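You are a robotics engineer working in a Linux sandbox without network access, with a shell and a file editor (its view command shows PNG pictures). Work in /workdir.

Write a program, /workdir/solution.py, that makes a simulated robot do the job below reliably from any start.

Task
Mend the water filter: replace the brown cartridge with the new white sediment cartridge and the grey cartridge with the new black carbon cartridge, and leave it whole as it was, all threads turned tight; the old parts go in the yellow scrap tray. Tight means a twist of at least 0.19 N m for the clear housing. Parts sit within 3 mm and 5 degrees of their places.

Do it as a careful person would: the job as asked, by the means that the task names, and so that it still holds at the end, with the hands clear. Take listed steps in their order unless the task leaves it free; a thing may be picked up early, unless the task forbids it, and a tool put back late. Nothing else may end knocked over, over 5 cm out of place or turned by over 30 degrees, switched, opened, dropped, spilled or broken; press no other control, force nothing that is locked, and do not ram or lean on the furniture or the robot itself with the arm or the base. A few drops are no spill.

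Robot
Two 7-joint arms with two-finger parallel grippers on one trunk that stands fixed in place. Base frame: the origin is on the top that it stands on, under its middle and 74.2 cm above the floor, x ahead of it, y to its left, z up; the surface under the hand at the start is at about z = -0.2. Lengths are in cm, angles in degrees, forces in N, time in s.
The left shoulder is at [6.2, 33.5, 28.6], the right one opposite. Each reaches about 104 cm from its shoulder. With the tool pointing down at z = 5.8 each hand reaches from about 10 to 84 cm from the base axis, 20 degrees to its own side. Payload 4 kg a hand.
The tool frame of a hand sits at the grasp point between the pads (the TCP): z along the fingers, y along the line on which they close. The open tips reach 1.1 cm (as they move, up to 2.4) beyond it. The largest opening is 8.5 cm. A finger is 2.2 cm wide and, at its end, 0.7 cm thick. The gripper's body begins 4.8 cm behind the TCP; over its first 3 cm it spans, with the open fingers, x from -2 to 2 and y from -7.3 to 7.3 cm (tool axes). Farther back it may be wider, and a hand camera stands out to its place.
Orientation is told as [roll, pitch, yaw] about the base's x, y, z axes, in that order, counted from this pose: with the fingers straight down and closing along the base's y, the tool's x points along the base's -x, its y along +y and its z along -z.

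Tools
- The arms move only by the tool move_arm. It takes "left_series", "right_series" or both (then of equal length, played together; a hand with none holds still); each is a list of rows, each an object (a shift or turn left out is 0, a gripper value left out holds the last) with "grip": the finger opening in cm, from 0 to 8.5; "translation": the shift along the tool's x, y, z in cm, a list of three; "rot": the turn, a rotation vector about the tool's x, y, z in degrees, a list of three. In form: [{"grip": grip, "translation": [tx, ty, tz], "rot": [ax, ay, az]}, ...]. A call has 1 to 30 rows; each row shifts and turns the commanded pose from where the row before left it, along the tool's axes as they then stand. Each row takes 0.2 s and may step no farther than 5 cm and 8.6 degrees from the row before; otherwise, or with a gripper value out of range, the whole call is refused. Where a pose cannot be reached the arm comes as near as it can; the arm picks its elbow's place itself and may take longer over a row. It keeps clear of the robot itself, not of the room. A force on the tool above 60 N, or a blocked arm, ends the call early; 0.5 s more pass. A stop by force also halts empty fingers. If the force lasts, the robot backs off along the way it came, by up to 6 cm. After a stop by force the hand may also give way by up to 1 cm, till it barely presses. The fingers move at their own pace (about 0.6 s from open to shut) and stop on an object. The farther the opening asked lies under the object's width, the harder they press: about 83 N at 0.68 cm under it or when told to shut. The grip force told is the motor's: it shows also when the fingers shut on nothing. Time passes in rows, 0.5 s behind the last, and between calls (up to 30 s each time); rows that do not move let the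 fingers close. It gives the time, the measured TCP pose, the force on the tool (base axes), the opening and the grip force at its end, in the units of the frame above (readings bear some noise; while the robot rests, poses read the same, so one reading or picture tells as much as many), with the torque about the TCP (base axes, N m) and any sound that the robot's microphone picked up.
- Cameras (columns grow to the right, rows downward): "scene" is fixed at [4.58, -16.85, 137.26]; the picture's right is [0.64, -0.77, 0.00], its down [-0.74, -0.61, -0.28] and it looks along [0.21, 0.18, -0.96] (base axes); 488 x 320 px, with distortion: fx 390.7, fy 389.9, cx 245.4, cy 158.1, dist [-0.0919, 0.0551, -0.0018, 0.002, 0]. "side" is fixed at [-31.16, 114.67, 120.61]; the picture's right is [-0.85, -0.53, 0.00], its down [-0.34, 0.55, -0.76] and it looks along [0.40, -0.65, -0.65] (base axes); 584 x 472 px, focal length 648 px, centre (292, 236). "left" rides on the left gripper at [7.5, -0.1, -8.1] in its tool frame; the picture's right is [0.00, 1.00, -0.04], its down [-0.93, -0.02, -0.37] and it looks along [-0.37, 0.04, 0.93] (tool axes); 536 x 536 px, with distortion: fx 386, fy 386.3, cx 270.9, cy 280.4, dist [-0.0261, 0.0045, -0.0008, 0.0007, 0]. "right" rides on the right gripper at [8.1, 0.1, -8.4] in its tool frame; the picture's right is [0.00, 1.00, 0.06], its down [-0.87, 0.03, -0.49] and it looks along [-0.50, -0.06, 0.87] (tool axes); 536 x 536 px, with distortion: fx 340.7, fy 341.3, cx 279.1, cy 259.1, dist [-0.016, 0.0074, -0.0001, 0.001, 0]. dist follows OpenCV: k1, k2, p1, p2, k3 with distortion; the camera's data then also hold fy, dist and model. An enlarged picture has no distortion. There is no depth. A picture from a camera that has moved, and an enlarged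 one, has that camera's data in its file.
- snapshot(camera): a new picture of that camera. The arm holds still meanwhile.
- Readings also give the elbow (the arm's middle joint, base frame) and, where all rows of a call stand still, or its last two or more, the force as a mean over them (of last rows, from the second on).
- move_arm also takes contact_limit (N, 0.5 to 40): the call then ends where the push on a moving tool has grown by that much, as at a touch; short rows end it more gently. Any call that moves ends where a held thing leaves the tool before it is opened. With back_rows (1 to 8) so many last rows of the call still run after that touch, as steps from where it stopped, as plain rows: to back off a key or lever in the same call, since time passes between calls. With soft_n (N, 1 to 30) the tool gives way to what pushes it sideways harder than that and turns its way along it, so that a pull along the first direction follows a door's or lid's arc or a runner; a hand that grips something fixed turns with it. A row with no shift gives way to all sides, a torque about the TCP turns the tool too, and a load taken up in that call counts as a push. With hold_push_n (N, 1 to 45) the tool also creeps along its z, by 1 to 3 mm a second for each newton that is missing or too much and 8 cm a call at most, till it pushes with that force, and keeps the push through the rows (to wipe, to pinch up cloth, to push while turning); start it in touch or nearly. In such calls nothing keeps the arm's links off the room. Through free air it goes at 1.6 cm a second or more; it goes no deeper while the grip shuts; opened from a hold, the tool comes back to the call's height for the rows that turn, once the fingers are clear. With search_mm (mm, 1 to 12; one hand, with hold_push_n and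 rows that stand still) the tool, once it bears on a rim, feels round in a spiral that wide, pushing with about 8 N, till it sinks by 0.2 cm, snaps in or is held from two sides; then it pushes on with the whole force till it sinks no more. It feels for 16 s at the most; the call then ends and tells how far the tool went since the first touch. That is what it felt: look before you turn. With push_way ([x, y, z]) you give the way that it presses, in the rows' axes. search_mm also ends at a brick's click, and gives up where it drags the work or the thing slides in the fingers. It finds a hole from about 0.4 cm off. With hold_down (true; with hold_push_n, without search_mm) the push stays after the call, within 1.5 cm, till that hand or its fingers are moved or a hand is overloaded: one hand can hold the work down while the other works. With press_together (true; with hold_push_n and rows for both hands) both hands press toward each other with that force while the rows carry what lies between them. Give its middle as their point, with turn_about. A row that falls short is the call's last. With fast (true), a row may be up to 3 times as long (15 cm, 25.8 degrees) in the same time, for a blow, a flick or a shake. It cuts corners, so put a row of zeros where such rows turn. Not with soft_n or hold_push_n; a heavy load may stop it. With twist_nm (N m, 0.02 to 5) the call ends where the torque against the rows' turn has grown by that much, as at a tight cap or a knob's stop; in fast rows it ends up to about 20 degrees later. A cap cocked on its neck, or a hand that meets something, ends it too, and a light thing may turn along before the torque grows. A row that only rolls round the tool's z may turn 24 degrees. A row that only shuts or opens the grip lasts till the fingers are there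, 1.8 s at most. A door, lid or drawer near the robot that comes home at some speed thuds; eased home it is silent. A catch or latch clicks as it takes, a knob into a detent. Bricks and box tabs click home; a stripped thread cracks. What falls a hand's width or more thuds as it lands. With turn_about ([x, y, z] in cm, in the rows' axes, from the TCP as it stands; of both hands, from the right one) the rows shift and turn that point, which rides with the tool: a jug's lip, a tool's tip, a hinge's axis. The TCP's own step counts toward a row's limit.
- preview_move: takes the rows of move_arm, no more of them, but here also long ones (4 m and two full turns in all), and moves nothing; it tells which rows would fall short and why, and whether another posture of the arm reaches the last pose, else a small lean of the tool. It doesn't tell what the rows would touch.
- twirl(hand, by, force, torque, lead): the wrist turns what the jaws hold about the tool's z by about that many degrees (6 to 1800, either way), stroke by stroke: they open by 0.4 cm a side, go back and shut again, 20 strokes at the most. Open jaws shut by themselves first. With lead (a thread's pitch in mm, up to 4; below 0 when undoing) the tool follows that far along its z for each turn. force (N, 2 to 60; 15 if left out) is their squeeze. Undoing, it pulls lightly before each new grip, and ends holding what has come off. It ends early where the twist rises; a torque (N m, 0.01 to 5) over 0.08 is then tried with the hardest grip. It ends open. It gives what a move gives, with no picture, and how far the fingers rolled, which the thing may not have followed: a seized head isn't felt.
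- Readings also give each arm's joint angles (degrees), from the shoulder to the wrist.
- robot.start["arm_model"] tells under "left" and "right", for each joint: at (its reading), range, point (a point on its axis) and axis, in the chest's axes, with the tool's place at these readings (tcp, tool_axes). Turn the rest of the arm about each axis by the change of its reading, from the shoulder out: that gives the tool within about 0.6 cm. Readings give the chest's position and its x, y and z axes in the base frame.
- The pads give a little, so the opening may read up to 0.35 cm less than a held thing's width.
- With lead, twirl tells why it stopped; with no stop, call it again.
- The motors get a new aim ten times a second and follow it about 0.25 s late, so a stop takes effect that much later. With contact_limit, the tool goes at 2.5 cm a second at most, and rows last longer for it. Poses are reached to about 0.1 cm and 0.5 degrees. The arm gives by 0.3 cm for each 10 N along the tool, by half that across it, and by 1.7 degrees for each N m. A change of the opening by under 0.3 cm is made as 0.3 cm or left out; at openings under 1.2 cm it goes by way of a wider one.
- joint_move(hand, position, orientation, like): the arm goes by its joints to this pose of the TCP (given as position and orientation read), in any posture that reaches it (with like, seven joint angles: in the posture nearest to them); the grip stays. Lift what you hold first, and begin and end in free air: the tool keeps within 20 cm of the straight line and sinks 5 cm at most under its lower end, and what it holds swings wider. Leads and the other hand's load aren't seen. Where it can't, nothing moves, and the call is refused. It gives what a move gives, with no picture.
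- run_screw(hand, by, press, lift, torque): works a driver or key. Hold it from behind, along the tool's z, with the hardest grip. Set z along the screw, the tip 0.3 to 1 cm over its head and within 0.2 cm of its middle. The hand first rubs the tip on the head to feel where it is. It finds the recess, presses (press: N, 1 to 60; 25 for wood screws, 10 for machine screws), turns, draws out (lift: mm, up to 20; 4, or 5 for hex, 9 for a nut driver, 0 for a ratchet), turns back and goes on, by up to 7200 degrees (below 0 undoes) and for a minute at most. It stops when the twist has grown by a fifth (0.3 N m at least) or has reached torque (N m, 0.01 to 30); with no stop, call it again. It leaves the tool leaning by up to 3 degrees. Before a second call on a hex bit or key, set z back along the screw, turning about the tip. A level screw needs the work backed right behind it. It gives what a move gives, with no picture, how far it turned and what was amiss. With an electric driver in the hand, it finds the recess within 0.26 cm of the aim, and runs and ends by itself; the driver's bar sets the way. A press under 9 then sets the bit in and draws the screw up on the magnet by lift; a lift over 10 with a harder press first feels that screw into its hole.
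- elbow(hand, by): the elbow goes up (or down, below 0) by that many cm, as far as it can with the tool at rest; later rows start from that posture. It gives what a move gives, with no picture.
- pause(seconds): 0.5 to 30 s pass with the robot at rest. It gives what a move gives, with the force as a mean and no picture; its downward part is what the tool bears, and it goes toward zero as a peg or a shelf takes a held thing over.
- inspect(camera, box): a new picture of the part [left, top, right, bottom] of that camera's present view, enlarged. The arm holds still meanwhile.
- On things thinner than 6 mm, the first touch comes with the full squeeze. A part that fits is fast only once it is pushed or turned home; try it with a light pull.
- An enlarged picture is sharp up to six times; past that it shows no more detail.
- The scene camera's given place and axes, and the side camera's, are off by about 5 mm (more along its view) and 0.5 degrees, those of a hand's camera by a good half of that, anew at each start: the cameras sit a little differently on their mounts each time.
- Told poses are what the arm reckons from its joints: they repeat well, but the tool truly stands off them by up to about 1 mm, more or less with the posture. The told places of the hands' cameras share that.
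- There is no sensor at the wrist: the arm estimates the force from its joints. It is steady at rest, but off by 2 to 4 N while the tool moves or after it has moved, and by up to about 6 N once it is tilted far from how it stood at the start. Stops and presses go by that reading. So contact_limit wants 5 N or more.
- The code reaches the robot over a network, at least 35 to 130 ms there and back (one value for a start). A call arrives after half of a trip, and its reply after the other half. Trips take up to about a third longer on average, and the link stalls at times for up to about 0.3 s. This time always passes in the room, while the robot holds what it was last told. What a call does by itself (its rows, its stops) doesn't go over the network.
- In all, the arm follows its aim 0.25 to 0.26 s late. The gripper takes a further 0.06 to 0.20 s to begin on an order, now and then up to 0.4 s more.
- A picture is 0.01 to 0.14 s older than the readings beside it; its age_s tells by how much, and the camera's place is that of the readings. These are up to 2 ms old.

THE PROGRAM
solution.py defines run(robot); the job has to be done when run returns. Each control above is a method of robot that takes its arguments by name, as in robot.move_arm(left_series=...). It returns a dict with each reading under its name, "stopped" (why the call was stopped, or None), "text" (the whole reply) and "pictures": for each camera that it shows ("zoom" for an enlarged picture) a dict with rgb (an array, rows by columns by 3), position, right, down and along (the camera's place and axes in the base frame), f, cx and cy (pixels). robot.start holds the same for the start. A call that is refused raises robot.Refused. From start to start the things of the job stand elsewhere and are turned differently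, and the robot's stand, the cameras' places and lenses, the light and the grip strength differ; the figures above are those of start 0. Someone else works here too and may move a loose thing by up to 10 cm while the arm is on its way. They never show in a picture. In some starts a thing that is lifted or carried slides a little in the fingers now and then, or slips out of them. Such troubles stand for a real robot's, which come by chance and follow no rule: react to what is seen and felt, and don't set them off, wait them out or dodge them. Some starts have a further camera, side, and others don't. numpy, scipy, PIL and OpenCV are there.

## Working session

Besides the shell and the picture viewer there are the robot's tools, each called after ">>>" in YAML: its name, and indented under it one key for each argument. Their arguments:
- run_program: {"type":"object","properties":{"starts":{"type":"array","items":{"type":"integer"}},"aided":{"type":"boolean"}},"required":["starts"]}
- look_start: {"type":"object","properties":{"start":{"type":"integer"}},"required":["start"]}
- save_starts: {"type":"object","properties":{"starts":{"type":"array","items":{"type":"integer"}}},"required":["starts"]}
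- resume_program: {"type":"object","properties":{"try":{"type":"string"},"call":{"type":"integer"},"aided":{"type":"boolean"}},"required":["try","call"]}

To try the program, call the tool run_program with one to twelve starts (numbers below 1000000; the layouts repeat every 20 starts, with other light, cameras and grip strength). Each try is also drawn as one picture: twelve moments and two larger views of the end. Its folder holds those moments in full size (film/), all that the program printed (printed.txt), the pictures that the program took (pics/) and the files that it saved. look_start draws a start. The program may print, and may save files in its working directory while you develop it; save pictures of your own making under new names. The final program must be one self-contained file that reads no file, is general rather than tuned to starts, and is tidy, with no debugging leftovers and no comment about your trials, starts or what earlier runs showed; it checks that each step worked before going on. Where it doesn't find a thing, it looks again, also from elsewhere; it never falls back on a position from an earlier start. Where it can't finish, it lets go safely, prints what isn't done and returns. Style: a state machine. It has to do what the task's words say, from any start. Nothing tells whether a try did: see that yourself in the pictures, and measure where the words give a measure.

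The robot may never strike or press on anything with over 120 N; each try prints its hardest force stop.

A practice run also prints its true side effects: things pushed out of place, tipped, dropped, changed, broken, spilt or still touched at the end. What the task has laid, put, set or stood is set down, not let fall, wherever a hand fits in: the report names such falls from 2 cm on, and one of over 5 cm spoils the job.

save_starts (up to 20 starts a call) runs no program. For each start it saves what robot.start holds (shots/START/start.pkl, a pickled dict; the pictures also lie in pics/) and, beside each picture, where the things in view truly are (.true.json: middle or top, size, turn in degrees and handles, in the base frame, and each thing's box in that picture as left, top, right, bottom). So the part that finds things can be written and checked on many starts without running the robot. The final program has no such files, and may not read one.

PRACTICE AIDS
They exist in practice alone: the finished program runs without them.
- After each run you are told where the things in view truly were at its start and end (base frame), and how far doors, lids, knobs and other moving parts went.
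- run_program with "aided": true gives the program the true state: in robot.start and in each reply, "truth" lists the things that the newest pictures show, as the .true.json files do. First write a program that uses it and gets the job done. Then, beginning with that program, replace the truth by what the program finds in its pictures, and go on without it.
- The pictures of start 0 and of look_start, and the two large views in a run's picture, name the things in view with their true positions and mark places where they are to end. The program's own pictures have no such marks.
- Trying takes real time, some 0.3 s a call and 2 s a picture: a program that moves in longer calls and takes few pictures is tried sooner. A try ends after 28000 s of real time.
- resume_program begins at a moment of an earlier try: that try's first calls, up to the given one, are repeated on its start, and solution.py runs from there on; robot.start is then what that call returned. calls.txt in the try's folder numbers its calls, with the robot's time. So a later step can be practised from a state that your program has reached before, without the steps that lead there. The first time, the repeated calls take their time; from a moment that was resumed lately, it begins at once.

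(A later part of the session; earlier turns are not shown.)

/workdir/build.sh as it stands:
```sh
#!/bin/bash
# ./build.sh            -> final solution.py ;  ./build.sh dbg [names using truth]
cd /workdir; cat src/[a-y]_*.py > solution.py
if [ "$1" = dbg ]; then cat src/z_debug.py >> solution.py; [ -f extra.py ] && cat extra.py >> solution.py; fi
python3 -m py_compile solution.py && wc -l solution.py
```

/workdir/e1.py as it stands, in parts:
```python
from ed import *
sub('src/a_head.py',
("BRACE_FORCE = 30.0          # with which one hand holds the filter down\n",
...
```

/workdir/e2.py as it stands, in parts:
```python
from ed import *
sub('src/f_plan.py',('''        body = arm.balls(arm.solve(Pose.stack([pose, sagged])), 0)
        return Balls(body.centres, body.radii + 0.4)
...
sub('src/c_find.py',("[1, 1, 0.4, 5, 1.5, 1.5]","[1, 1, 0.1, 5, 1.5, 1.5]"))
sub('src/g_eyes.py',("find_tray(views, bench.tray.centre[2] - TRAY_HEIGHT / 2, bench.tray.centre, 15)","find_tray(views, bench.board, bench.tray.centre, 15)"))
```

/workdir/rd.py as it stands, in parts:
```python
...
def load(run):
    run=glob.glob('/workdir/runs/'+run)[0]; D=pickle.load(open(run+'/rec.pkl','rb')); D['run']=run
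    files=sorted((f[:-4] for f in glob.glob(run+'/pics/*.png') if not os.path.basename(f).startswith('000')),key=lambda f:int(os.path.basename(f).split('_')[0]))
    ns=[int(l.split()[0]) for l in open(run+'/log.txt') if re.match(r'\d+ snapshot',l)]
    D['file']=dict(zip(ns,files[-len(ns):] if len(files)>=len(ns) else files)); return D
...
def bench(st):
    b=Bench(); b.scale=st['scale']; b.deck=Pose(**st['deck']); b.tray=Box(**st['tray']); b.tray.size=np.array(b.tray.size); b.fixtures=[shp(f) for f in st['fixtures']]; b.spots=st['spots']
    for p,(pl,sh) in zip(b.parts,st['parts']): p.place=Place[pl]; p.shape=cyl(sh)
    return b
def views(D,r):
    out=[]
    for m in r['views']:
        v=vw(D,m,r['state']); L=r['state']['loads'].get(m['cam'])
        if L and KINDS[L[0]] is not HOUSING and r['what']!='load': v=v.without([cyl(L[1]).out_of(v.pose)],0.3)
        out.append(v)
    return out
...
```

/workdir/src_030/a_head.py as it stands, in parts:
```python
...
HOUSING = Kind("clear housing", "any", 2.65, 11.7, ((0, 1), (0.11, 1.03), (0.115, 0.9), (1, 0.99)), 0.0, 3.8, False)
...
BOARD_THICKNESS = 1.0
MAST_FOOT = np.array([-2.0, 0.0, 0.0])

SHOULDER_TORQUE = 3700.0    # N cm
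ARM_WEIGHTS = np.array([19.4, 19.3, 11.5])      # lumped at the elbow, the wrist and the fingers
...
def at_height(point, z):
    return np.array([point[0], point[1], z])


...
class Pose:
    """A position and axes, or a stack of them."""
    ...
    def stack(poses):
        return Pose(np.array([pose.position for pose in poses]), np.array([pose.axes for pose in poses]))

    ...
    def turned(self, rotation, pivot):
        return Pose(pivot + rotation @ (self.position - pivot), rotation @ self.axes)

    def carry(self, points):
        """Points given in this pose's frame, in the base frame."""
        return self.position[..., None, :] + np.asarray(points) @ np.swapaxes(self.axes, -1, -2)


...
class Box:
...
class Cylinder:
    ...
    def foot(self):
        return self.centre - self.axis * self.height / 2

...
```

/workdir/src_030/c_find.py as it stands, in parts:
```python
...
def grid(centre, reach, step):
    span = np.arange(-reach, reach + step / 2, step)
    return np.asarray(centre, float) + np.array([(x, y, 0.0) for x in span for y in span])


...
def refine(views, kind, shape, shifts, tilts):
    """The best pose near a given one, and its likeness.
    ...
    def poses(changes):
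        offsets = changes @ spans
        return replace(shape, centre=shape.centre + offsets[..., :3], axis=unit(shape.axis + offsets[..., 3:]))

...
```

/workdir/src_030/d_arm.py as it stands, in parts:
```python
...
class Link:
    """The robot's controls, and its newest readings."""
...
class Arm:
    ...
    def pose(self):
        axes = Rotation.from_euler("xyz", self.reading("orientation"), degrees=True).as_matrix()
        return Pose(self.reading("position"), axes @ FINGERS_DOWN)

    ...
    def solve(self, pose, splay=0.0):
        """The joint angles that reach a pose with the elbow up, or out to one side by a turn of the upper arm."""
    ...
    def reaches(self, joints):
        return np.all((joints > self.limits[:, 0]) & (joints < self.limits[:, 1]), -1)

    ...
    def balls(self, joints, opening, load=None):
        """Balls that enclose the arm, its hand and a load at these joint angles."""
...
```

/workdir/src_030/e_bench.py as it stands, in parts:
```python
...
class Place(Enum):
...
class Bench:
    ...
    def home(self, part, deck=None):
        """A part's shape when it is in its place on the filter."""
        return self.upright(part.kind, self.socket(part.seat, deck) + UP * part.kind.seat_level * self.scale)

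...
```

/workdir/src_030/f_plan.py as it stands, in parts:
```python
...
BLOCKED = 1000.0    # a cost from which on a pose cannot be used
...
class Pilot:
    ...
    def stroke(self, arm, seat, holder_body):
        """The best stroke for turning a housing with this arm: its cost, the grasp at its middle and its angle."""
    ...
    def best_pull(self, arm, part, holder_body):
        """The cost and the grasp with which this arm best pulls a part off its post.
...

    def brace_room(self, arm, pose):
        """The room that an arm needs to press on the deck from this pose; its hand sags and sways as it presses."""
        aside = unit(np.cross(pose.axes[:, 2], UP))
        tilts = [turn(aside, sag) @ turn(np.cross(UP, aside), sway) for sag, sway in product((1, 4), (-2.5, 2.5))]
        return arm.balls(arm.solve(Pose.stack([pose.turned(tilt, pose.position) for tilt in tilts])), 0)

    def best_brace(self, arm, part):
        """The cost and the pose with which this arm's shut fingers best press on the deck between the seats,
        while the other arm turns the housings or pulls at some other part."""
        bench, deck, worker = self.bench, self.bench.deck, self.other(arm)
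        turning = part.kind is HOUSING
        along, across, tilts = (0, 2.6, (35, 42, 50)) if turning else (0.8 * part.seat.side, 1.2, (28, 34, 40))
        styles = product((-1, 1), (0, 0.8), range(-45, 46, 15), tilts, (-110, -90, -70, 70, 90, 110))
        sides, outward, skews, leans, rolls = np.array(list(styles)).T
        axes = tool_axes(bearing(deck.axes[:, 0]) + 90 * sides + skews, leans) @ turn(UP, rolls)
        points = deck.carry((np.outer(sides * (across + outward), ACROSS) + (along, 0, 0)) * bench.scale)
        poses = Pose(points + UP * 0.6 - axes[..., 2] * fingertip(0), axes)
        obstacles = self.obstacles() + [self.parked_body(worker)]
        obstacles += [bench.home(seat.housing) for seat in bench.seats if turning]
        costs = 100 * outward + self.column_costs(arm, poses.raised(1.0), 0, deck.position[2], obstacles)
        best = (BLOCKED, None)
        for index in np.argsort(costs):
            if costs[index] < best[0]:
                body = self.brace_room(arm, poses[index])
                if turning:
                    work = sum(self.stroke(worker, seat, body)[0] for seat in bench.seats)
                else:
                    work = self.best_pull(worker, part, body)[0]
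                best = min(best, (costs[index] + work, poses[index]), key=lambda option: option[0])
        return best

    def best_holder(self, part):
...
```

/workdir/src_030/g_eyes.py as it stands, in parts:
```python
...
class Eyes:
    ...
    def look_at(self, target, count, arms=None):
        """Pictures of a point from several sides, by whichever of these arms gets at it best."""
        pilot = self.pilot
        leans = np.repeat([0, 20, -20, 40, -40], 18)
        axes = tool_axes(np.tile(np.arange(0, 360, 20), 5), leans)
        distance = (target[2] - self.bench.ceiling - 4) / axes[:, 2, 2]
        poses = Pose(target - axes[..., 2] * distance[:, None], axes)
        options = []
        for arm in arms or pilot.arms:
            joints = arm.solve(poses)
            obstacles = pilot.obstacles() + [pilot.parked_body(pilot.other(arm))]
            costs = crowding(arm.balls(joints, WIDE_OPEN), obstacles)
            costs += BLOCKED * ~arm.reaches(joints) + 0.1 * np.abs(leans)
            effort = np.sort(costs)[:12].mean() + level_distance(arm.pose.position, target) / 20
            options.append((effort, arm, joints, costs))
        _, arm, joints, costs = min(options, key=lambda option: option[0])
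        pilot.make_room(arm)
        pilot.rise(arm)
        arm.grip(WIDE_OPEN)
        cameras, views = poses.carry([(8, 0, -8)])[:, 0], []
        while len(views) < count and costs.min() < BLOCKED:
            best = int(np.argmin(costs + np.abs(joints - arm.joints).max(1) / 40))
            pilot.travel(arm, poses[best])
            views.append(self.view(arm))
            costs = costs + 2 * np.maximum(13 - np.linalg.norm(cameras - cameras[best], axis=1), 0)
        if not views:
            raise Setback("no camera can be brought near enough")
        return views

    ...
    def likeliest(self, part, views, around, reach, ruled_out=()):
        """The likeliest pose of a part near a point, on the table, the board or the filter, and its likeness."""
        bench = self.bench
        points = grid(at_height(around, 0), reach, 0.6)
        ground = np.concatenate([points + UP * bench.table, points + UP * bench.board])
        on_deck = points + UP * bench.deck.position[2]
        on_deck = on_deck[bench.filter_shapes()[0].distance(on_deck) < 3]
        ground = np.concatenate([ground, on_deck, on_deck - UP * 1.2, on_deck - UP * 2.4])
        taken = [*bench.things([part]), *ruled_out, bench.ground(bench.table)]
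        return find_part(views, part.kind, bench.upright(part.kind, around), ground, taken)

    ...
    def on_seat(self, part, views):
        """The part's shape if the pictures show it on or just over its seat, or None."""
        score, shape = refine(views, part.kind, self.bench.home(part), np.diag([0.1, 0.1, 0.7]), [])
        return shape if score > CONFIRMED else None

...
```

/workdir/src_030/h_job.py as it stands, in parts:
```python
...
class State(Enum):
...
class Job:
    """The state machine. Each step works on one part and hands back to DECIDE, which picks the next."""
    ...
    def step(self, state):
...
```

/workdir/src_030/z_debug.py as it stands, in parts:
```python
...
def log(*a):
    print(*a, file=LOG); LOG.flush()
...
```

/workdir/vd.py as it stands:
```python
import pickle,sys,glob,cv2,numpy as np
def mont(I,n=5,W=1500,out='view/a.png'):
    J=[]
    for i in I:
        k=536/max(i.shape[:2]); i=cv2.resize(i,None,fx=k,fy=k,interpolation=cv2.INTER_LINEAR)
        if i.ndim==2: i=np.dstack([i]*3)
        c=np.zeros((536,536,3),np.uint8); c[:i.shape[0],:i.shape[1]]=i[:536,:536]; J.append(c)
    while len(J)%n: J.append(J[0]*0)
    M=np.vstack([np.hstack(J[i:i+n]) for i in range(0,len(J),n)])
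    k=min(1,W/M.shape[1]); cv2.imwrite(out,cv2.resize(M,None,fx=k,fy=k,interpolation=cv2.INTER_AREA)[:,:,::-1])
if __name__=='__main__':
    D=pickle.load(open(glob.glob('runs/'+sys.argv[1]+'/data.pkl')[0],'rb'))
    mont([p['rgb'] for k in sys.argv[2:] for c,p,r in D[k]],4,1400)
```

```bash
cd /workdir && cat t36.py; echo ------; cat t37.py; echo ------; cat t40.py; echo ------; cat sims.sh; echo ------; cat rd.py; nproc; ls runs/*/rec.pkl | wc -l
```

```text
from sim import *
_h=Job.hold_filter
rng=np.random.default_rng(1); OUT=[]
_b=Pilot.best_brace
def bb(P,arm,part):
    r=_b(P,arm,part); P.last=r; return r
Pilot.best_brace=bb
def hf(J,arm,part,force):
    P=J.pilot; P.last=None; _h(J,arm,part,force)
    if P.last and part.kind is HOUSING:
        c,pose=P.last; res=Counter(); v=P.variety; P.variety=0
        for k in range(12):
            ax=unit(np.cross(pose.axes[:,2],UP)); R=Rotation.from_rotvec(ax*rng.uniform(0,5)+np.cross(UP,ax)*rng.uniform(-3.5,3.5)+UP*rng.uniform(-1,1),degrees=True).as_matrix()
            body=arm.balls(arm.solve(pose.turned(R,pose.position).raised(-.2),rng.uniform(-8,4)*arm.sign),0)
            for seat in J.bench.seats:
                cc,g,s=P.stroke(J.fitter,seat,body); res['X' if cc>=BLOCKED else int(s)]+=1
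        OUT.append((round(c),dict(res))); P.variety=v
Job.hold_filter=hf
for n in sys.argv[1:]:
    OUT.clear(); go(int(n)); print('     ',*OUT,flush=True)
------
from sim import *
def make(seed):
    r=np.random.default_rng(seed); s=Sim(13,0); s.J=J=Job(s); b=J.bench; P=J.pilot
    b.scale=r.uniform(.96,1.15); x,y,yaw=r.uniform(31,38),r.uniform(-12,9),r.uniform(-105,-77)
    b.set_deck(Pose(np.array([x,y,r.uniform(.2,1)+3.7*b.scale]),turn(UP,yaw)))
    b.fixtures=[standing(MAST_FOOT,5.5,40)]+[standing(at_height(a.shoulder,0),6,33) for a in P.arms]
    A=turn(UP,r.uniform(-8,5)); foot=np.array([x+r.uniform(18,22),y,b.table])-A[:,0]*9.65; sh=A@turn(ACROSS,27)
    b.fixtures+=[Box(foot+A@[6.75,0,13.25]+sh[:,0],sh,(3,43,31)),Box(foot+A[:,0]*(LEAFLET_DEPTH+20),A,(40,300,300))]
    return J,f'{seed} x{x:.0f} y{y:.0f} yaw{yaw:.0f} s{b.scale:.2f}'
if __name__=='__main__':
  for seed in sys.argv[1:]:
    J,name=make(int(seed)); b=J.bench; t=time.time()
    c=[round(J.pilot.best_brace(a,b.seats[0].housing)[0]) for a in J.arms]
    for x in b.seats: x.housing.place=Place.LOST
    u=[min(round(J.pilot.best_brace(a,x.cap)[0]) for a in J.arms) for x in b.seats]
    print(min(c),name,c,u,f'{time.time()-t:.0f}s',flush=True)
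------
from sim import *
D=load('028_start1038'); s=Sim(18,0); s.J=J=Job(s); P=J.pilot; L,R=J.arms; seen=set()
for r in D['rec']:
    m=r['views'][-1]; rd=m['reading']
    if r['what']=='filter' and 25<rd['right_contact_force'][2]<36:
        J.bench=P.bench=bench(r['state']); L.link.readings.update(rd); H=R.body; print(R.joints.round(),R.pose.position.round(1),[type(f).__name__ for f in P.bench.fixtures])
        for seat in P.bench.seats:
            pose=grasps(replace(seat.housing,shape=P.bench.home(seat.housing)),0)[0]; out=[]
            for sp in(-40,-20,0,20,40):
                B=L.links(L.solve(pose,sp)); G=cdist(B.centres,H.centres)-B.radii[:,None]-H.radii; out.append((round(float(G.min()),1),*map(int,np.unravel_index(G.argmin(),G.shape))))
            c,g,st=P.stroke(L,seat,H); print('   ',round(c),st,g.splay,out)
------
#!/bin/bash
export OMP_NUM_THREADS=1 OPENBLAS_NUM_THREADS=1; cd /workdir; m=$(( ($2+$3)/2 ))
(python3 sim.py $1 $(seq $2 $m) > /tmp/a 2>&1 & python3 sim.py $1 $(seq $((m+1)) $3) >/tmp/b 2>&1; wait); cat /tmp/a /tmp/b | grep -v "OK . [0-9.]* t[0-9]* cpu[0-9]*  [^F]*$" | cut -c1-420; echo "OK: $(cat /tmp/a /tmp/b | grep -c ' OK ')"
------
from dev import *
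import json,os,re
from PIL import Image
def load(run):
    run=glob.glob('/workdir/runs/'+run)[0]; D=pickle.load(open(run+'/rec.pkl','rb')); D['run']=run
    files=sorted((f[:-4] for f in glob.glob(run+'/pics/*.png') if not os.path.basename(f).startswith('000')),key=lambda f:int(os.path.basename(f).split('_')[0]))
    ns=[int(l.split()[0]) for l in open(run+'/log.txt') if re.match(r'\d+ snapshot',l)]
    D['file']=dict(zip(ns,files[-len(ns):] if len(files)>=len(ns) else files)); return D
def pic(D,m):
    b=D['file'][m['n']]; assert b.endswith(m['cam']),(b,m['cam']); p=json.load(open(b+'.json')); p['rgb']=np.array(Image.open(b+'.png').convert('RGB')); return p
def vw(D,m,st=None):
    st=st or D['end']; return mk(m['cam'],pic(D,m),m['reading'],st['mounts'])
KINDS=[HOUSING,CAP,BROWN,WHITE,HOUSING,CAP,GREY,BLACK]
def tshape(m,kind,near,s):
    c=tt(m['truth'],kind.name)
    if not c: return None
    t=min(c,key=lambda t:np.linalg.norm(np.array(t['centre'])-near))
    sh=Cylinder(np.array(t['centre'],float),UP if t['tilt']<45 else -UP if t['tilt']>135 else heading(t['yaw']+90),kind.radius*s,kind.height*s); sh.tilt=t['tilt']; return sh
def cyl(d): return None if d is None else Cylinder(d['centre'],d['axis'],d['radius'],d['height'])
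import dev
SC={}
_fit,_ref=dev.fit_curves,dev.refine
def _f(*a):
    r=_fit(*a); SC['sup']=round(r[1],2); return r
def _r(*a):
    r=_ref(*a); SC['score']=round(r[0],2); SC.setdefault('all',[]).append(r); return r
dev.fit_curves,dev.refine=_f,_r
def shp(d): return Box(**d) if 'size' in d else cyl(d)
def bench(st):
    b=Bench(); b.scale=st['scale']; b.deck=Pose(**st['deck']); b.tray=Box(**st['tray']); b.tray.size=np.array(b.tray.size); b.fixtures=[shp(f) for f in st['fixtures']]; b.spots=st['spots']
    for p,(pl,sh) in zip(b.parts,st['parts']): p.place=Place[pl]; p.shape=cyl(sh)
    return b
def views(D,r):
    out=[]
    for m in r['views']:
        v=vw(D,m,r['state']); L=r['state']['loads'].get(m['cam'])
        if L and KINDS[L[0]] is not HOUSING and r['what']!='load': v=v.without([cyl(L[1]).out_of(v.pose)],0.3)
        out.append(v)
    return out
class FakeRobot:
    Refused=KeyError
    def __init__(s,start): s.start=start
def job(D,st=None,m=None):
    st=st or D['end']; m=m or D['views'][-1]; n=int(D['run'].split('start')[1])
    start=D.get('start') or pickle.load(open(f'/workdir/shots/{n%20}/start.pkl','rb')); J=Job(FakeRobot({**start,**m['reading']}))
    b=bench(st); J.bench.__dict__.update(b.__dict__)
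    for a in J.arms:
        if a.side in st['loads']: i,l=st['loads'][a.side]; a.part,a.load=J.bench.parts[i],cyl(l)
    return J
2
83
```

```bash
cd /workdir && cat sim.py
```

```text
# offline run of the state machine with a fake robot: python3 sim.py DROP_PROB starts...
from rd import *
import io,contextlib
def truth(n):
    T=[]
    for f in glob.glob(f'/workdir/shots/{n}/**/*.true.json',recursive=True):
        t=json.load(open(f)); T+=t['things'] if isinstance(t,dict) else t
    return T
class Sim:
    Refused=KeyError
    def __init__(s,n,p,seed=0):
        s.start=pickle.load(open(f'/workdir/shots/{n}/start.pkl','rb')); s.T=truth(n)+truth((n+20)%40); s.r={k:v for k,v in s.start.items() if k.startswith(('left_','right_'))}; s.t=0; s.rolled=Counter(); s.n=n; s.p=p; s.rng=np.random.default_rng(n+100*seed); s.drops=[]; s.true={}
    def arm(s,h): return s.J.arms[h=='right']
    def put(s,h,pose):
        s.r[h+'_position']=pose.position; s.r[h+'_orientation']=Rotation.from_matrix(pose.axes@FINGERS_DOWN).as_euler('xyz',degrees=True); s.r[h+'_joint angles']=s.arm(h).solve(pose)
    def out(s,stopped=None): return dict(s.r,stopped=stopped,text='heard: snap')
    def pause(s,seconds): return s.out()
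    def level(s,p):
        return s.J.bench.board if s.boardbox.distance(p)<0 else s.J.bench.table
    def joint_move(s,hand,position,orientation,like):
        a=s.arm(hand); b=s.J.bench; s.t+=1+np.abs(like-a.joints).max()/20
        if a.part and s.r[hand+'_grip_force']>6 and s.rng.random()<s.p and len(s.drops)<2:
            for k in range(999):
                ax=heading(s.rng.uniform(0,360)) if s.rng.random()<(.4 if a.part.kind is CAP else .9) else UP*(1 if a.part.kind is not CAP else s.rng.choice([1,-1]))
                sh=replace(a.held,axis=ax); c=a.held.centre+s.rng.normal(size=3)*(3+k/10); sh.centre=at_height(c,s.level(c)+sh.rise+.4*(b.tray.distance(at_height(c,b.board+1))<0))
                sp=max(sh.height/2-sh.radius,0)
                if c[0]>15 and min(t.distance(sh.centre+np.outer([-sp,0,sp],ax)).min() for t in b.things([a.part]))>sh.radius: break
            s.true[a.part]=sh; s.drops.append((a.part.kind.name,sh.centre.round(),ax.round(1))); s.r[hand+'_grip_force']=0; return s.out('left the tool')
        s.put(hand,a.chain(np.array(like))[2]); s.r[hand+'_contact_force']=[0,0,0]; return s.out()
    def move_arm(s,left_series=None,right_series=None,**k):
        h='left' if left_series else 'right'; a=s.arm(h); b=s.J.bench; pose=a.pose; s.t+=.7; s.r[h+'_contact_force']=[0,0,0]
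        if k.get('hold_down'):
            s.r[h+'_contact_force']=[0,0,30]; pose=pose.raised(-1.2); ax=unit(np.cross(pose.axes[:,2],UP)); s.put(h,pose.turned(turn(ax,s.rng.uniform(0,5))@turn(np.cross(UP,ax),s.rng.uniform(-3,3)),pose.position)); return s.out()
        if 'push_way' in k and 'translation' in (left_series or right_series)[0]:
            d=pose.axes@np.sum([r['translation'] for r in left_series or right_series],0); q=s.J.part; sh=q.shape; al=sh.axis*(d@sh.axis)
            s.true[q]=replace(sh,centre=sh.centre+(d if sh.upright else al+(d-al)/2))
        for row in left_series or right_series:
            s.t+=.2
            if 'grip' in row:
                near=[p for p in b.parts if p.shape is not None and p.place is not Place.LOST and p.shape.distance(pose.carry([(0,0,1.5)]))[0]<.6 and 2*p.shape.radius>row['grip']>0]
                s.r[h+'_width']=2*near[0].shape.radius if near else row['grip']; s.r[h+'_grip_force']=80*bool(near)
            new=Pose(pose.position+pose.axes@row.get('translation',[0,0,0]),pose.axes@Rotation.from_rotvec(row.get('rot',[0,0,0]),degrees=True).as_matrix())
            if 'twist_nm' in k and a.part:
                if s.rolled[a.part]+row['rot'][2]>0: s.put(h,pose); return s.out('torque')
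                s.rolled[a.part]=max(s.rolled[a.part]+row['rot'][2],-790)
            if 'contact_limit' in k and a.part and new.position[2]<pose.position[2]:
                l=a.load.out_of(new); hm=b.home(a.part)
                z=hm.foot[2]+.65*(a.part.kind is HOUSING) if level_distance(hm.centre,l.centre)<.5 else b.board+.4 if b.tray.distance(at_height(l.centre,b.board+1))<0 else s.level(l.centre)
                if l.centre[2]-l.rise<z: s.put(h,pose); return s.out('force')
            pose=new
        s.put(h,pose); return s.out()
def survey(E):
    s=E.link.robot; b,P=E.bench,E.pilot; T=lambda n:tt(s.T,n)
    p,q=(np.array(T(n)[0]['centre']) for n in('brown cartridge','grey cartridge'))
    b.deck=None; b.fixtures=[standing(MAST_FOOT,5.5,40)]+[standing(at_height(a.shoulder,0),6,33) for a in P.arms]; E.sweep()
    b.scale=level_distance(p,q)/10.2; b.set_deck(Pose((p+q)/2-UP*4.4*b.scale,turn(UP,bearing(q-p))))
    t=T('water filter leaflet')[0]; A=turn(UP,t['yaw']+90); foot=at_height(t['centre'],b.table)-A[:,0]*9.65; sh=A@turn(ACROSS,27)
    wall=max(LEAFLET_DEPTH,*((a.shoulder-foot)@A[:,0]+9.5 for a in P.arms))
    b.fixtures+=[Box(foot+A@[6.75,0,13.25]+sh[:,0],sh,(3,43,31)),Box(foot+A[:,0]*(wall+20),A,(40,300,300))]
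    for a in P.arms: E.look_at(b.deck.position+UP*10,5,[a])
    t=T('yellow scrap tray')[0]; b.tray=Box(np.array(t['centre']),turn(UP,t['yaw']),np.array(t['size']))
    for x in b.seats:
        x.new.shape=tshape(dict(truth=s.T),x.new.kind,np.array(T(x.new.kind.name)[0]['centre']),b.scale); x.new.place=Place.LOOSE; E.look_at(x.new.shape.centre,3)
    t=(T('grey board') or [dict(centre=[29.6,-11.8,0.1],yaw=-93,size=[68,27])])[0]; s.boardbox=Box(at_height(t['centre'],b.board),turn(UP,t['yaw']),(t['size'][0],t['size'][1],99)); g=grid(at_height(b.deck.position,b.board),50,1.0); d=s.boardbox.distance(g)
    g[d>0,2]-=1; ok=((d<-4.5)|((d>4.5)&((g-t['centre'])@A[:,0]>-35)&((g-t['centre'])@A[:,1]<47)))&(g[:,0]>15)&(b.fixtures[-1].distance(g)>LEAFLET_DEPTH-3)
    b.spots=g[ok&(np.min([x.distance(g+UP) for x in b.things()+[b.tray]],0)>5.5)]
Eyes.survey=survey
for n in('view','overview','track','track_filter','track_tray'): setattr(Eyes,n,lambda *a:None)
def track(E,part,views):
    s=E.link.robot; b=E.bench
    if s.p<0 and s.rng.random()<-s.p and len(s.drops)<3:
        for k in range(999):
            c=part.shape.centre+heading(s.rng.uniform(0,360))*s.rng.uniform(4,10); sh=replace(part.shape,centre=at_height(c,s.level(c)+part.shape.rise))
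            if min(t.distance(sh.core).min() for t in b.things([part])+[b.tray])>sh.radius+.5: break
        s.true[part]=sh; s.drops.append((part.kind.name,sh.centre.round())); part.place=Place.LOST; raise Setback('slipped')
Eyes.track=track
def search(E,part):
    E.look_at(at_height(part.shape.centre,E.bench.board+3),4); part.shape=E.link.robot.true[part]; part.place=Place.LOOSE
Eyes.search=search
Eyes.check_result=lambda E:(E.look_at(E.bench.tray.centre+UP*3,3),E.look_at(E.bench.deck.position+UP*6,3))
def go(n,p=0,seed=0):
    s=Sim(n,p,seed); s.J=J=Job(s); o=io.StringIO(); t=time.time()
    with contextlib.redirect_stdout(o): J.run()
    L=o.getvalue().splitlines()
    print(n,'OK' if L[-1].startswith('The') else 'FAIL',J.fitter and J.fitter.side[0],J.stroke,f't{s.t:.0f} cpu{time.time()-t:.0f}',{k[:48]:v for k,v in Counter(L[:-1]).items() if 'slipped' not in k} or '',[k[0].name[0]+k[1].kind.name[:3]+str(v) for k,v in J.tries.items() if k[0] in(State.STAND,State.FREE)] or '',str(s.drops).replace('array','').replace('  ',' ') if s.drops and len(L)>1 else '',flush=True); return J
def plot(J,extra=(),pts=()):
    I=np.full((536,536,3),255,np.uint8); b=J.bench; k=4.6; f=lambda p:(np.stack([268-np.array(p)[...,1]*k,480-np.array(p)[...,0]*k],-1)).astype(np.int32)
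    for p in b.spots: cv2.circle(I,f(p).tolist(),1,(150,220,150),-1)
    for s in b.things():
        if isinstance(s,Box): cv2.polylines(I,[cv2.convexHull(f(s.outline(0)))],True,(0,0,0))
        else: cv2.polylines(I,[f(s.outline(s.centre+UP*999+.1))],True,(0,0,255))
    for B in [J.brace_room,*extra]:
        for c,r in zip(B.centres.reshape(-1,3),B.radii): cv2.circle(I,f(c).tolist(),int(r*k),(255,int(np.clip(c[2]*4,0,230)),0),1)
    for p in pts: cv2.circle(I,f(p).tolist(),3,(255,0,255),-1)
    return I
if __name__=='__main__':
    for n in sys.argv[2:]: go(int(n)%40,float(sys.argv[1]),int(n)//40)
```

```bash
cd /workdir && head -12 dev.py && cat > t42.py <<'E'
from rd import *
for run in sys.argv[1:]:
    D=load(os.path.basename(run)); R=[r for r in D['rec'] if r['what']=='filter']; out={}
    for a,c in zip(R,R[1:]):
        pa,pc=([p[0] for p in r['state']['parts']] for r in (a,c))
        if a['state']['loads'] or c['state']['loads'] or pa!=pc: continue
        b=bench(c['state']); V=None
        for i,seat in enumerate(b.seats):
            key=(pa[4*i]=='SEATED',pa[4*i+1]=='SEATED',i)
            if key in out: continue
            V=V or views(D,a)+views(D,c); h=b.home(seat.housing)
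            u=refine(V,HOUSING,h,np.diag([.1,.1,.7]),[])[0]
            t,sh=refine(V,HOUSING,h,np.diag([.3,.3,.7]),0.05*np.eye(3)[:2])
            out[key]=(round(u,2),round(t,2),round(float(sh.foot[2]-h.foot[2]),1))
    print(run[-13:],'ON',[v for k,v in out.items() if k[0]],'OFF',[v[:2] for k,v in out.items() if not k[0]],flush=True)
E
export OMP_NUM_THREADS=1 OPENBLAS_NUM_THREADS=1; L=($(ls -d runs/02[4569]*/ | sed 's#/$##' | while read d; do [ -f $d/rec.pkl ] && [ -d $d/pics ] && echo $d; done)); echo ${#L[@]}; (timeout 500 python t42.py ${L[@]:0:12} > /tmp/a 2>&1 & timeout 500 python t42.py ${L[@]:12:12} > /tmp/b 2>&1; wait); cat /tmp/a /tmp/b | cut -c1-200
```

```text
import glob,pickle,time,sys
import numpy as np
np.set_printoptions(precision=2,suppress=True,linewidth=200)
for f in sorted(glob.glob('/workdir/src/[a-y]_*.py')): exec(compile(open(f).read(),f,'exec'))
from vd import mont
def tt(T,name):
    if isinstance(T,dict): T=T['things']
    return [t for t in T if t['name']==name]
def mk(c,p,r,mounts):
    v=View(p,mounts.get(c))
    if c in('left','right'):
        R=Rotation.from_euler('xyz',r[c+'_orientation'],degrees=True).as_matrix()@FINGERS_DOWN
20
/024_start210 ON [(0.26, 0.27, -0.2), (0.24, 0.24, -0.2)] OFF [(0.08, 0.13), (0.11, 0.11), (0.07, 0.13)]
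/024_start229 ON [(0.21, 0.23, -0.2), (0.25, 0.28, -0.1)] OFF [(0.08, 0.09), (0.09, 0.13), (0.09, 0.11), (0.09, 0.12)]
/024_start231 ON [(0.25, 0.26, -0.2), (0.19, 0.2, 0.0)] OFF [(0.07, 0.1), (0.08, 0.1), (0.08, 0.11)]
/024_start233 ON [(0.24, 0.24, -0.1), (0.22, 0.23, -0.2)] OFF [(0.08, 0.09), (0.09, 0.11), (0.09, 0.13)]
/024_start234 ON [(0.21, 0.21, -0.2), (0.22, 0.23, -0.2)] OFF [(0.06, 0.09), (0.1, 0.13), (0.08, 0.11)]
/024_start235 ON [(0.24, 0.25, -0.0), (0.25, 0.25, -0.3)] OFF [(0.06, 0.1), (0.09, 0.13), (0.07, 0.12)]
/024_start236 ON [(0.25, 0.26, -0.0), (0.23, 0.24, -0.2)] OFF [(0.07, 0.09), (0.1, 0.12), (0.07, 0.12)]
/024_start237 ON [(0.24, 0.25, -0.2), (0.2, 0.21, -0.1)] OFF [(0.07, 0.12), (0.09, 0.1), (0.08, 0.09)]
/024_start238 ON [(0.21, 0.23, -0.3), (0.22, 0.24, -0.0)] OFF [(0.06, 0.11), (0.07, 0.14), (0.07, 0.11)]
/024_start239 ON [(0.23, 0.24, -0.2), (0.25, 0.25, -0.2)] OFF [(0.06, 0.1), (0.09, 0.12), (0.07, 0.13)]
/024_start245 ON [(0.26, 0.27, -0.1), (0.27, 0.29, -0.2)] OFF [(0.06, 0.1), (0.1, 0.14), (0.09, 0.12)]
/024_start247 ON [(0.24, 0.25, -0.2), (0.22, 0.22, -0.1)] OFF [(0.08, 0.1), (0.08, 0.12), (0.08, 0.11)]
/029_start205 ON [(0.25, 0.26, -0.2), (0.25, 0.25, -0.2)] OFF [(0.06, 0.1), (0.11, 0.12), (0.09, 0.1)]
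/029_start206 ON [(0.2, 0.22, -0.3), (0.23, 0.25, -0.2)] OFF [(0.08, 0.09), (0.09, 0.12), (0.08, 0.11)]
/029_start207 ON [(0.24, 0.27, -0.1), (0.19, 0.2, 0.1)] OFF [(0.08, 0.11), (0.09, 0.11), (0.08, 0.11)]
/029_start209 ON [(0.21, 0.22, -0.2), (0.23, 0.24, -0.1)] OFF [(0.07, 0.1), (0.09, 0.12), (0.1, 0.13)]
/029_start210 ON [(0.26, 0.27, -0.2), (0.25, 0.25, -0.1)] OFF [(0.08, 0.15), (0.09, 0.09), (0.08, 0.12)]
/029_start213 ON [(0.25, 0.26, -0.2), (0.25, 0.26, -0.2)] OFF [(0.06, 0.1), (0.07, 0.11), (0.08, 0.12)]
/029_start214 ON [(0.25, 0.27, -0.2), (0.25, 0.25, -0.3)] OFF [(0.05, 0.09), (0.08, 0.14), (0.07, 0.11)]
/029_start218 ON [(0.21, 0.22, -0.2), (0.22, 0.24, -0.0)] OFF [(0.06, 0.11), (0.09, 0.12), (0.08, 0.11)]
```

```bash
cd /workdir && export OMP_NUM_THREADS=1 OPENBLAS_NUM_THREADS=1; sed -i "s/D=load('028_start1038')/D=load(sys.argv[1])/" t40.py && python t40.py 032_start3058 | head -14; grep -n -B4 -A1 -E "SETBACK" runs/032_start3058/log.txt | cut -c1-220; grep -E "hold_push.: 30" runs/032_start3058/log.txt | cut -c1-220; echo; grep -h -E "hold_push.: 30" runs/02[49]*/log.txt | sed -E 's/.*move_ (.) .*j3 (-?[0-9]+) .*/\1\2/' | sort | uniq -c | tr '\n' ' '
```

```text
[ 74.  48.  -7. 145. 130.  64. -82.] [32.4  1.   7. ] ['Cylinder', 'Cylinder', 'Cylinder', 'Box', 'Box']
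    1 144.0 -20 [(9.9, 7, 31), (8.2, 7, 31), (6.1, 6, 31), (3.8, 5, 31), (0.4, 5, 31)]
    2029 144.0 -20 [(4.7, 7, 31), (2.2, 6, 31), (-0.4, 6, 31), (-3.7, 5, 31), (-7.4, 5, 31)]
[ 76.  48.  -7. 143. 126.  62. -79.] [32.4  1.2  7.1] ['Cylinder', 'Cylinder', 'Cylinder', 'Box', 'Box']
    1 144.0 0 [(10.6, 7, 31), (8.8, 6, 31), (6.7, 6, 31), (4.1, 5, 31), (0.7, 5, 31)]
    43 144.0 -20 [(5.6, 7, 31), (3.0, 6, 31), (0.3, 5, 31), (-3.1, 5, 31), (-6.8, 5, 31)]
133-122 t301 move_ r 9  [32.32, 1.32, 22.97] [49.2, -13.0, -54.2] F [1.9, 0.9, 1.7] Tz 0.2 w 0.0 g 54 j3 -4 j7 -32  
134-123 t303 joint r 0  [46.93, -23.89, 28.83] [51.4, -6.5, -109.2] F [1.4, -1.5, 1.4] Tz 0.2 w 0.0 g 54 j3 -3 j7 -23  
135-124 t305 joint r 0  [39.48, -46.69, 31.09] [41.6, -1.3, -159.7] F [2.3, -0.3, 1.8] Tz -0.3 w 0.0 g 54 j3 12 j7 -16  
136-125 t310 joint r 0  [19.77, -52.6, 37.03] [0.0, -0.2, 125.1] F [0.1, -0.6, 1.5] Tz -0.05 w 0.0 g 54 j3 0 j7 0  
137:SETBACK there is no room to turn the housing
138-== RECOVER ('clear housing', 1) fitter left real 354 cpu 36
--
153-138 t345 move_ r 9  [32.45, 1.22, 22.93] [50.3, -14.0, -54.2] F [2.3, 0.1, 2.1] Tz 0.34 w 0.0 g 54 j3 -5 j7 -34  
154-139 t347 joint r 0  [46.96, -24.35, 28.9] [52.9, -7.6, -109.9] F [1.6, 0.7, 1.6] Tz -0.09 w 0.0 g 54 j3 -4 j7 -26  
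155-140 t350 joint r 0  [39.12, -47.1, 31.11] [42.7, -2.4, -160.1] F [0.3, 0.0, 1.2] Tz -0.09 w 0.0 g 54 j3 1 j7 -17  
156-141 t353 joint r 0  [19.76, -52.66, 37.02] [0.0, -0.1, 125.1] F [0.7, 0.4, 0.4] Tz -0.12 w 0.0 g 55 j3 1 j7 0  
157:SETBACK there is no room to turn the housing
158-== RECOVER ('clear housing', 1) fitter left real 394 cpu 39
72 t200 move_ r 11 {'hold_push': 30.0} [32.36, 1.05, 7.02] [50.9, -12.9, -54.7] F [2.1, -2.2, 30.0] Tz 0.47 w 0.0 g 54 j3 -7 j7 -82  
137 t342 move_ r 11 {'hold_push': 30.0} [32.36, 1.06, 7.01] [51.9, -13.6, -55.1] F [1.1, -2.2, 29.2] Tz 0.4 w 0.0 g 54 j3 -7 j7 -82  
157 t403 move_ r 11 {'hold_push': 30.0} [32.34, 1.13, 7.06] [50.5, -14.5, -55.7] F [0.8, -3.3, 31.1] Tz 0.61 w 0.0 g 54 j3 -7 j7 -79  

      3 l-1       1 l-15       1 l-2       1 l-3       1 l-4       1 l-5       2 l-8       1 l-9       5 l0       1 l1       5 l2       2 l3       2 l5       5 r-1       4 r-2       3 r-7       2 r-8       4 r0       2 r2 
```

```bash
cd /workdir && export OMP_NUM_THREADS=1 OPENBLAS_NUM_THREADS=1; cat ed.py; (python t37.py $(seq 0 14) > /tmp/o1 2>&1 & python t37.py $(seq 15 29) > /tmp/o2 2>&1; wait); cat /tmp/o1 /tmp/o2 > /tmp/t37_old
python - <<'E'
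def sub(f,a,b):
    s=open(f).read(); assert s.count(a)==1,(f,a); open(f,'w').write(s.replace(a,b))
sub('src/f_plan.py','''        """The room that an arm needs to press on the deck from this pose; its hand sags and sways as it presses."""
''','''        """The room that an arm needs to press on the deck from this pose: the hand sags and sways, the elbow drifts."""
''')
sub('src/f_plan.py','''        return arm.balls(arm.solve(Pose.stack([pose.turned(tilt, pose.position) for tilt in tilts])), 0)
''','''        poses = Pose.stack([pose.turned(tilt, pose.position) for tilt in tilts])
        return arm.balls(np.concatenate([arm.solve(poses, drift * arm.sign) for drift in (-8, 2)]), 0)
''')
sub('src/g_eyes.py','''        """The part's shape if the pictures show it on or just over its seat, or None."""
        score, shape = refine(views, part.kind, self.bench.home(part), np.diag([0.1, 0.1, 0.7]), [])
''','''        """The part's shape if the pictures show it on or just over its seat, or None; a loose housing may lean."""
        play, tilts = (0.3, 0.05 * np.eye(3)[:2]) if part.kind is HOUSING else (0.1, [])
        score, shape = refine(views, part.kind, self.bench.home(part), np.diag([play, play, 0.7]), tilts)
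''')
sub('src/g_eyes.py','''        points = grid(at_height(around, 0), reach, 0.6)
''','''        points = grid(at_height(around, 0), reach, 0.6)
        points = points[points[:, 0] > TRUNK_FRONT]
''')
sub('src/g_eyes.py','''            costs += BLOCKED * ~arm.reaches(joints) + 0.1 * np.abs(leans)
''','''            costs += BLOCKED * (~arm.reaches(joints) | (cameras[:, 0] < TRUNK_FRONT + 5)) + 0.1 * np.abs(leans)
''')
sub('src/g_eyes.py','''        options = []
        for arm in arms or pilot.arms:
''','''        cameras, options = poses.carry([(8, 0, -8)])[:, 0], []
        for arm in arms or pilot.arms:
''')
sub('src/g_eyes.py','''        cameras, views = poses.carry([(8, 0, -8)])[:, 0], []
''','''        views = []
''')
sub('src/a_head.py','''MAST_FOOT = np.array([-2.0, 0.0, 0.0])
''','''MAST_FOOT = np.array([-2.0, 0.0, 0.0])
TRUNK_FRONT = 6.0           # the x behind which the hands neither look nor work
''')
E
(python t37.py $(seq 0 14) > /tmp/o1 2>&1 & python t37.py $(seq 15 29) > /tmp/o2 2>&1; wait); cat /tmp/o1 /tmp/o2 > /tmp/t37_new; paste <(cut -d' ' -f1-6,9- /tmp/t37_old) <(cut -d' ' -f1,9- /tmp/t37_new)
```

```text
def sub(p,*pairs):
    s=open(p).read()
    for a,b in pairs:
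        assert s.count(a)==1,(p,a,s.count(a))
        s=s.replace(a,b)
    open(p,'w').write(s)
def between(p,a,b,new):
    s=open(p).read(); i=s.index(a); j=s.index(b,i); open(p,'w').write(s[:i]+new+s[j:])
10 0 x33 y-11 yaw-105 s1.08 [4, 5] 9s	13 [4, 5] 10s
31 1 x38 y-9 yaw-78 s1.06 [7, 3] 10s	32 [7, 3] 12s
63 2 x33 y5 yaw-102 s1.01 [4, 7] 6s	132 [4, 7] 7s
167 3 x33 y5 yaw-89 s0.98 [6, 7] 8s	174 [6, 7] 9s
23 4 x35 y9 yaw-103 s1.14 [3, 3] 6s	25 [3, 3] 6s
23 5 x37 y-1 yaw-97 s1.11 [7, 3] 9s	28 [7, 3] 10s
37 6 x33 y-4 yaw-95 s1.06 [7, 6] 7s	49 [7, 6] 8s
11 7 x37 y4 yaw-99 s1.08 [3, 7] 6s	19 [3, 7] 7s
18 8 x38 y-5 yaw-83 s1.02 [7, 3] 8s	22 [7, 3] 9s
23 9 x33 y1 yaw-83 s1.13 [5, 5] 5s	27 [5, 5] 6s
23 10 x32 y5 yaw-101 s1.14 [3, 6] 5s	50 [3, 6] 6s
53 11 x34 y1 yaw-104 s0.98 [4, 6] 5s	59 [4, 6] 6s
20 12 x38 y-8 yaw-100 s1.01 [7, 4] 12s	20 [7, 4] 13s
10 13 x37 y5 yaw-98 s1.12 [3, 6] 8s	15 [3, 6] 9s
20 14 x34 y3 yaw-81 s1.12 [5, 5] 6s	21 [5, 5] 7s
11 15 x37 y-5 yaw-104 s1.09 [7, 4] 9s	22 [7, 4] 11s
26 16 x34 y-10 yaw-95 s1.07 [4, 4] 8s	27 [4, 4] 10s
46 17 x32 y-0 yaw-95 s1.12 [6, 6] 5s	57 [6, 6] 5s
18 18 x36 y-6 yaw-103 s1.04 [7, 4] 8s	21 [7, 4] 10s
13 19 x37 y-6 yaw-103 s1.04 [7, 4] 11s	18 [7, 4] 14s
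54 20 x34 y-9 yaw-90 s1.01 [3, 4] 7s	54 [3, 4] 8s
25 21 x35 y3 yaw-103 s1.11 [3, 5] 5s	34 [3, 5] 6s
82 22 x32 y-10 yaw-87 s1.03 [4, 6] 9s	82 [4, 6] 10s
11 23 x35 y-9 yaw-102 s1.09 [7, 4] 8s	16 [7, 4] 9s
57 24 x34 y0 yaw-91 s1.02 [5, 5] 5s	62 [5, 5] 6s
147 25 x31 y-7 yaw-95 s0.99 [5, 6] 8s	1000 [8, 6] 11s
48 26 x33 y-11 yaw-85 s1.05 [6, 6] 8s	49 [6, 6] 9s
40 27 x33 y-9 yaw-96 s1.09 [4, 5] 6s	40 [5, 5] 7s
11 28 x37 y4 yaw-104 s1.12 [3, 6] 8s	22 [3, 6] 9s
65 29 x35 y-1 yaw-98 s0.97 [6, 6] 4s	72 [6, 6] 6s
```

```bash
cd /workdir && export OMP_NUM_THREADS=1 OPENBLAS_NUM_THREADS=1; python - <<'E'
from ed import *
sub('src/f_plan.py',
('''    def brace_room(self, arm, pose):
        """The room that an arm needs to press on the deck from this pose: the hand sags and sways, the elbow drifts."""
''','''    def brace_room(self, arm, pose, drifts=(-8, 2)):
        """The room that an arm needs to press on the deck from a pose: the hand sags and sways, the elbow drifts."""
'''),
('for drift in (-8, 2)]), 0)','for drift in drifts]), 0)'),
('''        best = (BLOCKED, None)
        for index in np.argsort(costs):
            if costs[index] < best[0]:
                body = self.brace_room(arm, poses[index])
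                if turning:
                    work = sum(self.stroke(worker, seat, body)[0] for seat in bench.seats)
                else:
                    work = self.best_pull(worker, part, body)[0]
                best = min(best, (costs[index] + work, poses[index]), key=lambda option: option[0])
        return best
''','''
        def work(body):
            if turning:
                return sum(self.stroke(worker, seat, body)[0] for seat in bench.seats)
            return self.best_pull(worker, part, body)[0]

        best = (BLOCKED, None)
        for index in np.argsort(costs):
            if costs[index] < best[0]:
                cost = work(self.brace_room(arm, poses[index]))
                if min(cost, best[0]) > BLOCKED / 2:
                    cost = BLOCKED / 2 + work(self.brace_room(arm, poses[index], drifts=(0,)))
                best = min(best, (costs[index] + cost, poses[index]), key=lambda option: option[0])
        return best
'''))
E
(python t37.py $(seq 0 14) > /tmp/o1 2>&1 & python t37.py $(seq 15 29) > /tmp/o2 2>&1; wait); cat /tmp/o1 /tmp/o2 | awk '{printf "%s/%s ",$1,$NF}'; echo; (timeout 400 python t36.py 18 38 13 33 0 > /tmp/o1 2>&1 & timeout 400 python t36.py 1 3 10 15 6 > /tmp/o2 2>&1; wait); cat /tmp/o1 /tmp/o2 | cut -c1-200
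```

```text
13/11s 32/13s 132/7s 174/10s 25/7s 28/11s 49/9s 19/7s 22/9s 27/6s 50/7s 59/7s 20/15s 15/9s 21/7s 22/12s 27/11s 57/5s 21/11s 18/15s 54/8s 34/6s 82/11s 16/10s 62/6s 647/13s 49/10s 40/7s 22/9s 72/6s 
18 OK l 144.0 t1322 cpu15   
      (23, {144: 17, 120: 7}) (22, {120: 6, 144: 18})
38 OK l 144.0 t1327 cpu15   
      (23, {120: 7, 144: 17}) (22, {120: 9, 144: 14, 96: 1})
13 OK l 96.0 t1332 cpu12   
      (92, {96: 23, 72: 1}) (88, {96: 24})
33 OK r 96.0 t1317 cpu10   
      (68, {96: 22, 120: 2}) (64, {96: 22, 120: 2})
0 OK l 144.0 t1293 cpu19   
      (36, {144: 22, 120: 2}) (34, {144: 24})
1 OK r 144.0 t1288 cpu20   
      (13, {144: 24}) (13, {144: 24})
3 OK r 144.0 t1293 cpu21   
      (35, {144: 24}) (35, {144: 23, 120: 1})
10 OK l 144.0 t1291 cpu49   
      (16, {144: 22, 120: 2}) (15, {144: 24})
15 OK r 144.0 t1332 cpu25   
      (16, {144: 24}) (15, {144: 24})
6 OK l 144.0 t1350 cpu25  ['Sbla1'] 
      (29, {144: 24}) (29, {144: 24})
```

```bash
cd /workdir && export OMP_NUM_THREADS=1 OPENBLAS_NUM_THREADS=1; python - <<'E'
import pickle,base64,zlib
R=pickle.load(open('runs/032_start3058/rec.pkl','rb'))
st=[r for r in R['rec'] if r['what']=='filter'][1]['state']
model=pickle.load(open('shots/18/start.pkl','rb'))['arm_model']
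print([p[0] for p in st['parts']])
blob=base64.b64encode(zlib.compress(pickle.dumps((st,model)))).decode()
open('extra.py','w').write('''
import base64, zlib
ST, MODEL = pickle.loads(zlib.decompress(base64.b64decode(%r)))
_linit = Link.__init__
def linit(self, robot):
    _linit(self, robot); self.readings.setdefault('arm_model', MODEL); log('START', robot.start['text'])
Link.__init__ = linit
def jrun(self):
    b = self.bench; shp = lambda d: Box(**d) if 'size' in d else Cylinder(**d)
    b.scale = ST['scale']; b.deck = Pose(**ST['deck']); b.tray = Box(**ST['tray']); b.fixtures = [shp(f) for f in ST['fixtures']]; b.spots = ST['spots']
    for p, (pl, sh) in zip(b.parts, ST['parts']): p.place = Place[pl]; p.shape = shp(sh)
    for a in self.arms: a.mount[:] = ST['mounts'][a.side]
    self.fitter, self.pilot.holder = self.arms; self.brace_room = self.arms[1].body
    self.part = h = b.seats[0].housing; h.place = Place.LOST; h.shape.centre[2] += 11
    state = State.RECOVER
    while state is not State.DONE: state = self.step(state)
Job.run = jrun
''' % blob)
E
./build.sh dbg; ./sims.sh 0 0 19
```

```text
['SEATED', 'SEATED', 'SEATED', 'LOOSE', 'SEATED', 'SEATED', 'SEATED', 'LOOSE']
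2309 solution.py
OK: 20
```

>>> resume_program:
  try: "031_start3058"
  call: 112
  aided: true

```text
start 3058: the program ran to its end; ended at 563 s after 135 calls; force stops 0; side effects: none; picture: runs/034_start3058/film.png
truly, at the start (base frame, cm): white sediment cartridge middle [42.4, 29.3, 5.7], turned -113.0 degrees; black carbon cartridge middle [34.0, 42.8, 4.7], turned 18.0 degrees; blue end cap middle [37.9, 7.2, 16.0], turned -98.0 degrees; clear housing middle [37.9, 7.2, 11.6], turned -98.0 degrees; blue end cap middle [36.3, -4.2, 16.0], turned -98.0 degrees; clear housing middle [36.3, -4.2, 11.8], turned 151.0 degrees; brown cartridge middle [37.9, 7.2, 9.9], turned -98.0 degrees; grey cartridge middle [36.3, -4.2, 9.9], turned -98.0 degrees; scrap top [29.6, -23.7, 1.1], turned 88.0 degrees; water filter base middle [36.9, 0.3, 8.6], turned -98.0 degrees; water filter leaflet middle [56.5, -0.3, 13.0], turned -93.0 degrees; yellow scrap tray middle [29.6, -23.7, 1.9], turned 88.0 degrees; grey board middle [30.5, 2.1, 0.2], turned -92.0 degrees
truly, at the end (base frame, cm): white sediment cartridge middle [42.4, 29.4, 5.7], turned -113.0 degrees; black carbon cartridge middle [34.0, 42.8, 4.7], turned 18.0 degrees; blue end cap middle [37.9, 7.3, 16.0], turned -98.0 degrees; clear housing middle [37.9, 7.3, 12.3], turned 51.0 degrees; blue end cap middle [36.3, -4.1, 16.0], turned -98.0 degrees; clear housing middle [36.3, -4.1, 11.8], turned 151.0 degrees; brown cartridge middle [38.0, 7.5, 9.9], turned -95.0 degrees; grey cartridge middle [36.3, -4.1, 9.9], turned -98.0 degrees; scrap top [29.6, -23.6, 1.1], turned 88.0 degrees
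UNSCREW: the housing does not turn
UNSCREW: the housing does not turn
UNSCREW: the housing does not turn
UNSCREW: the housing does not turn
UNSCREW: the housing does not turn
UNSCREW: the housing does not turn
UNSCREW: the housing does not turn
UNSCREW: the housing does not turn
Not done: unscrew the clear housing, unscrew the clear housing, uncap the blue end cap, uncap the blue end cap, scrap the brown cartridge, fit the white sediment cartridge, scrap the grey cartridge, fit the black carbon cartridge, press the blue end cap, press the blue end cap, tighten the clear housing, tighten the clear housing
real 526 calls 135
```

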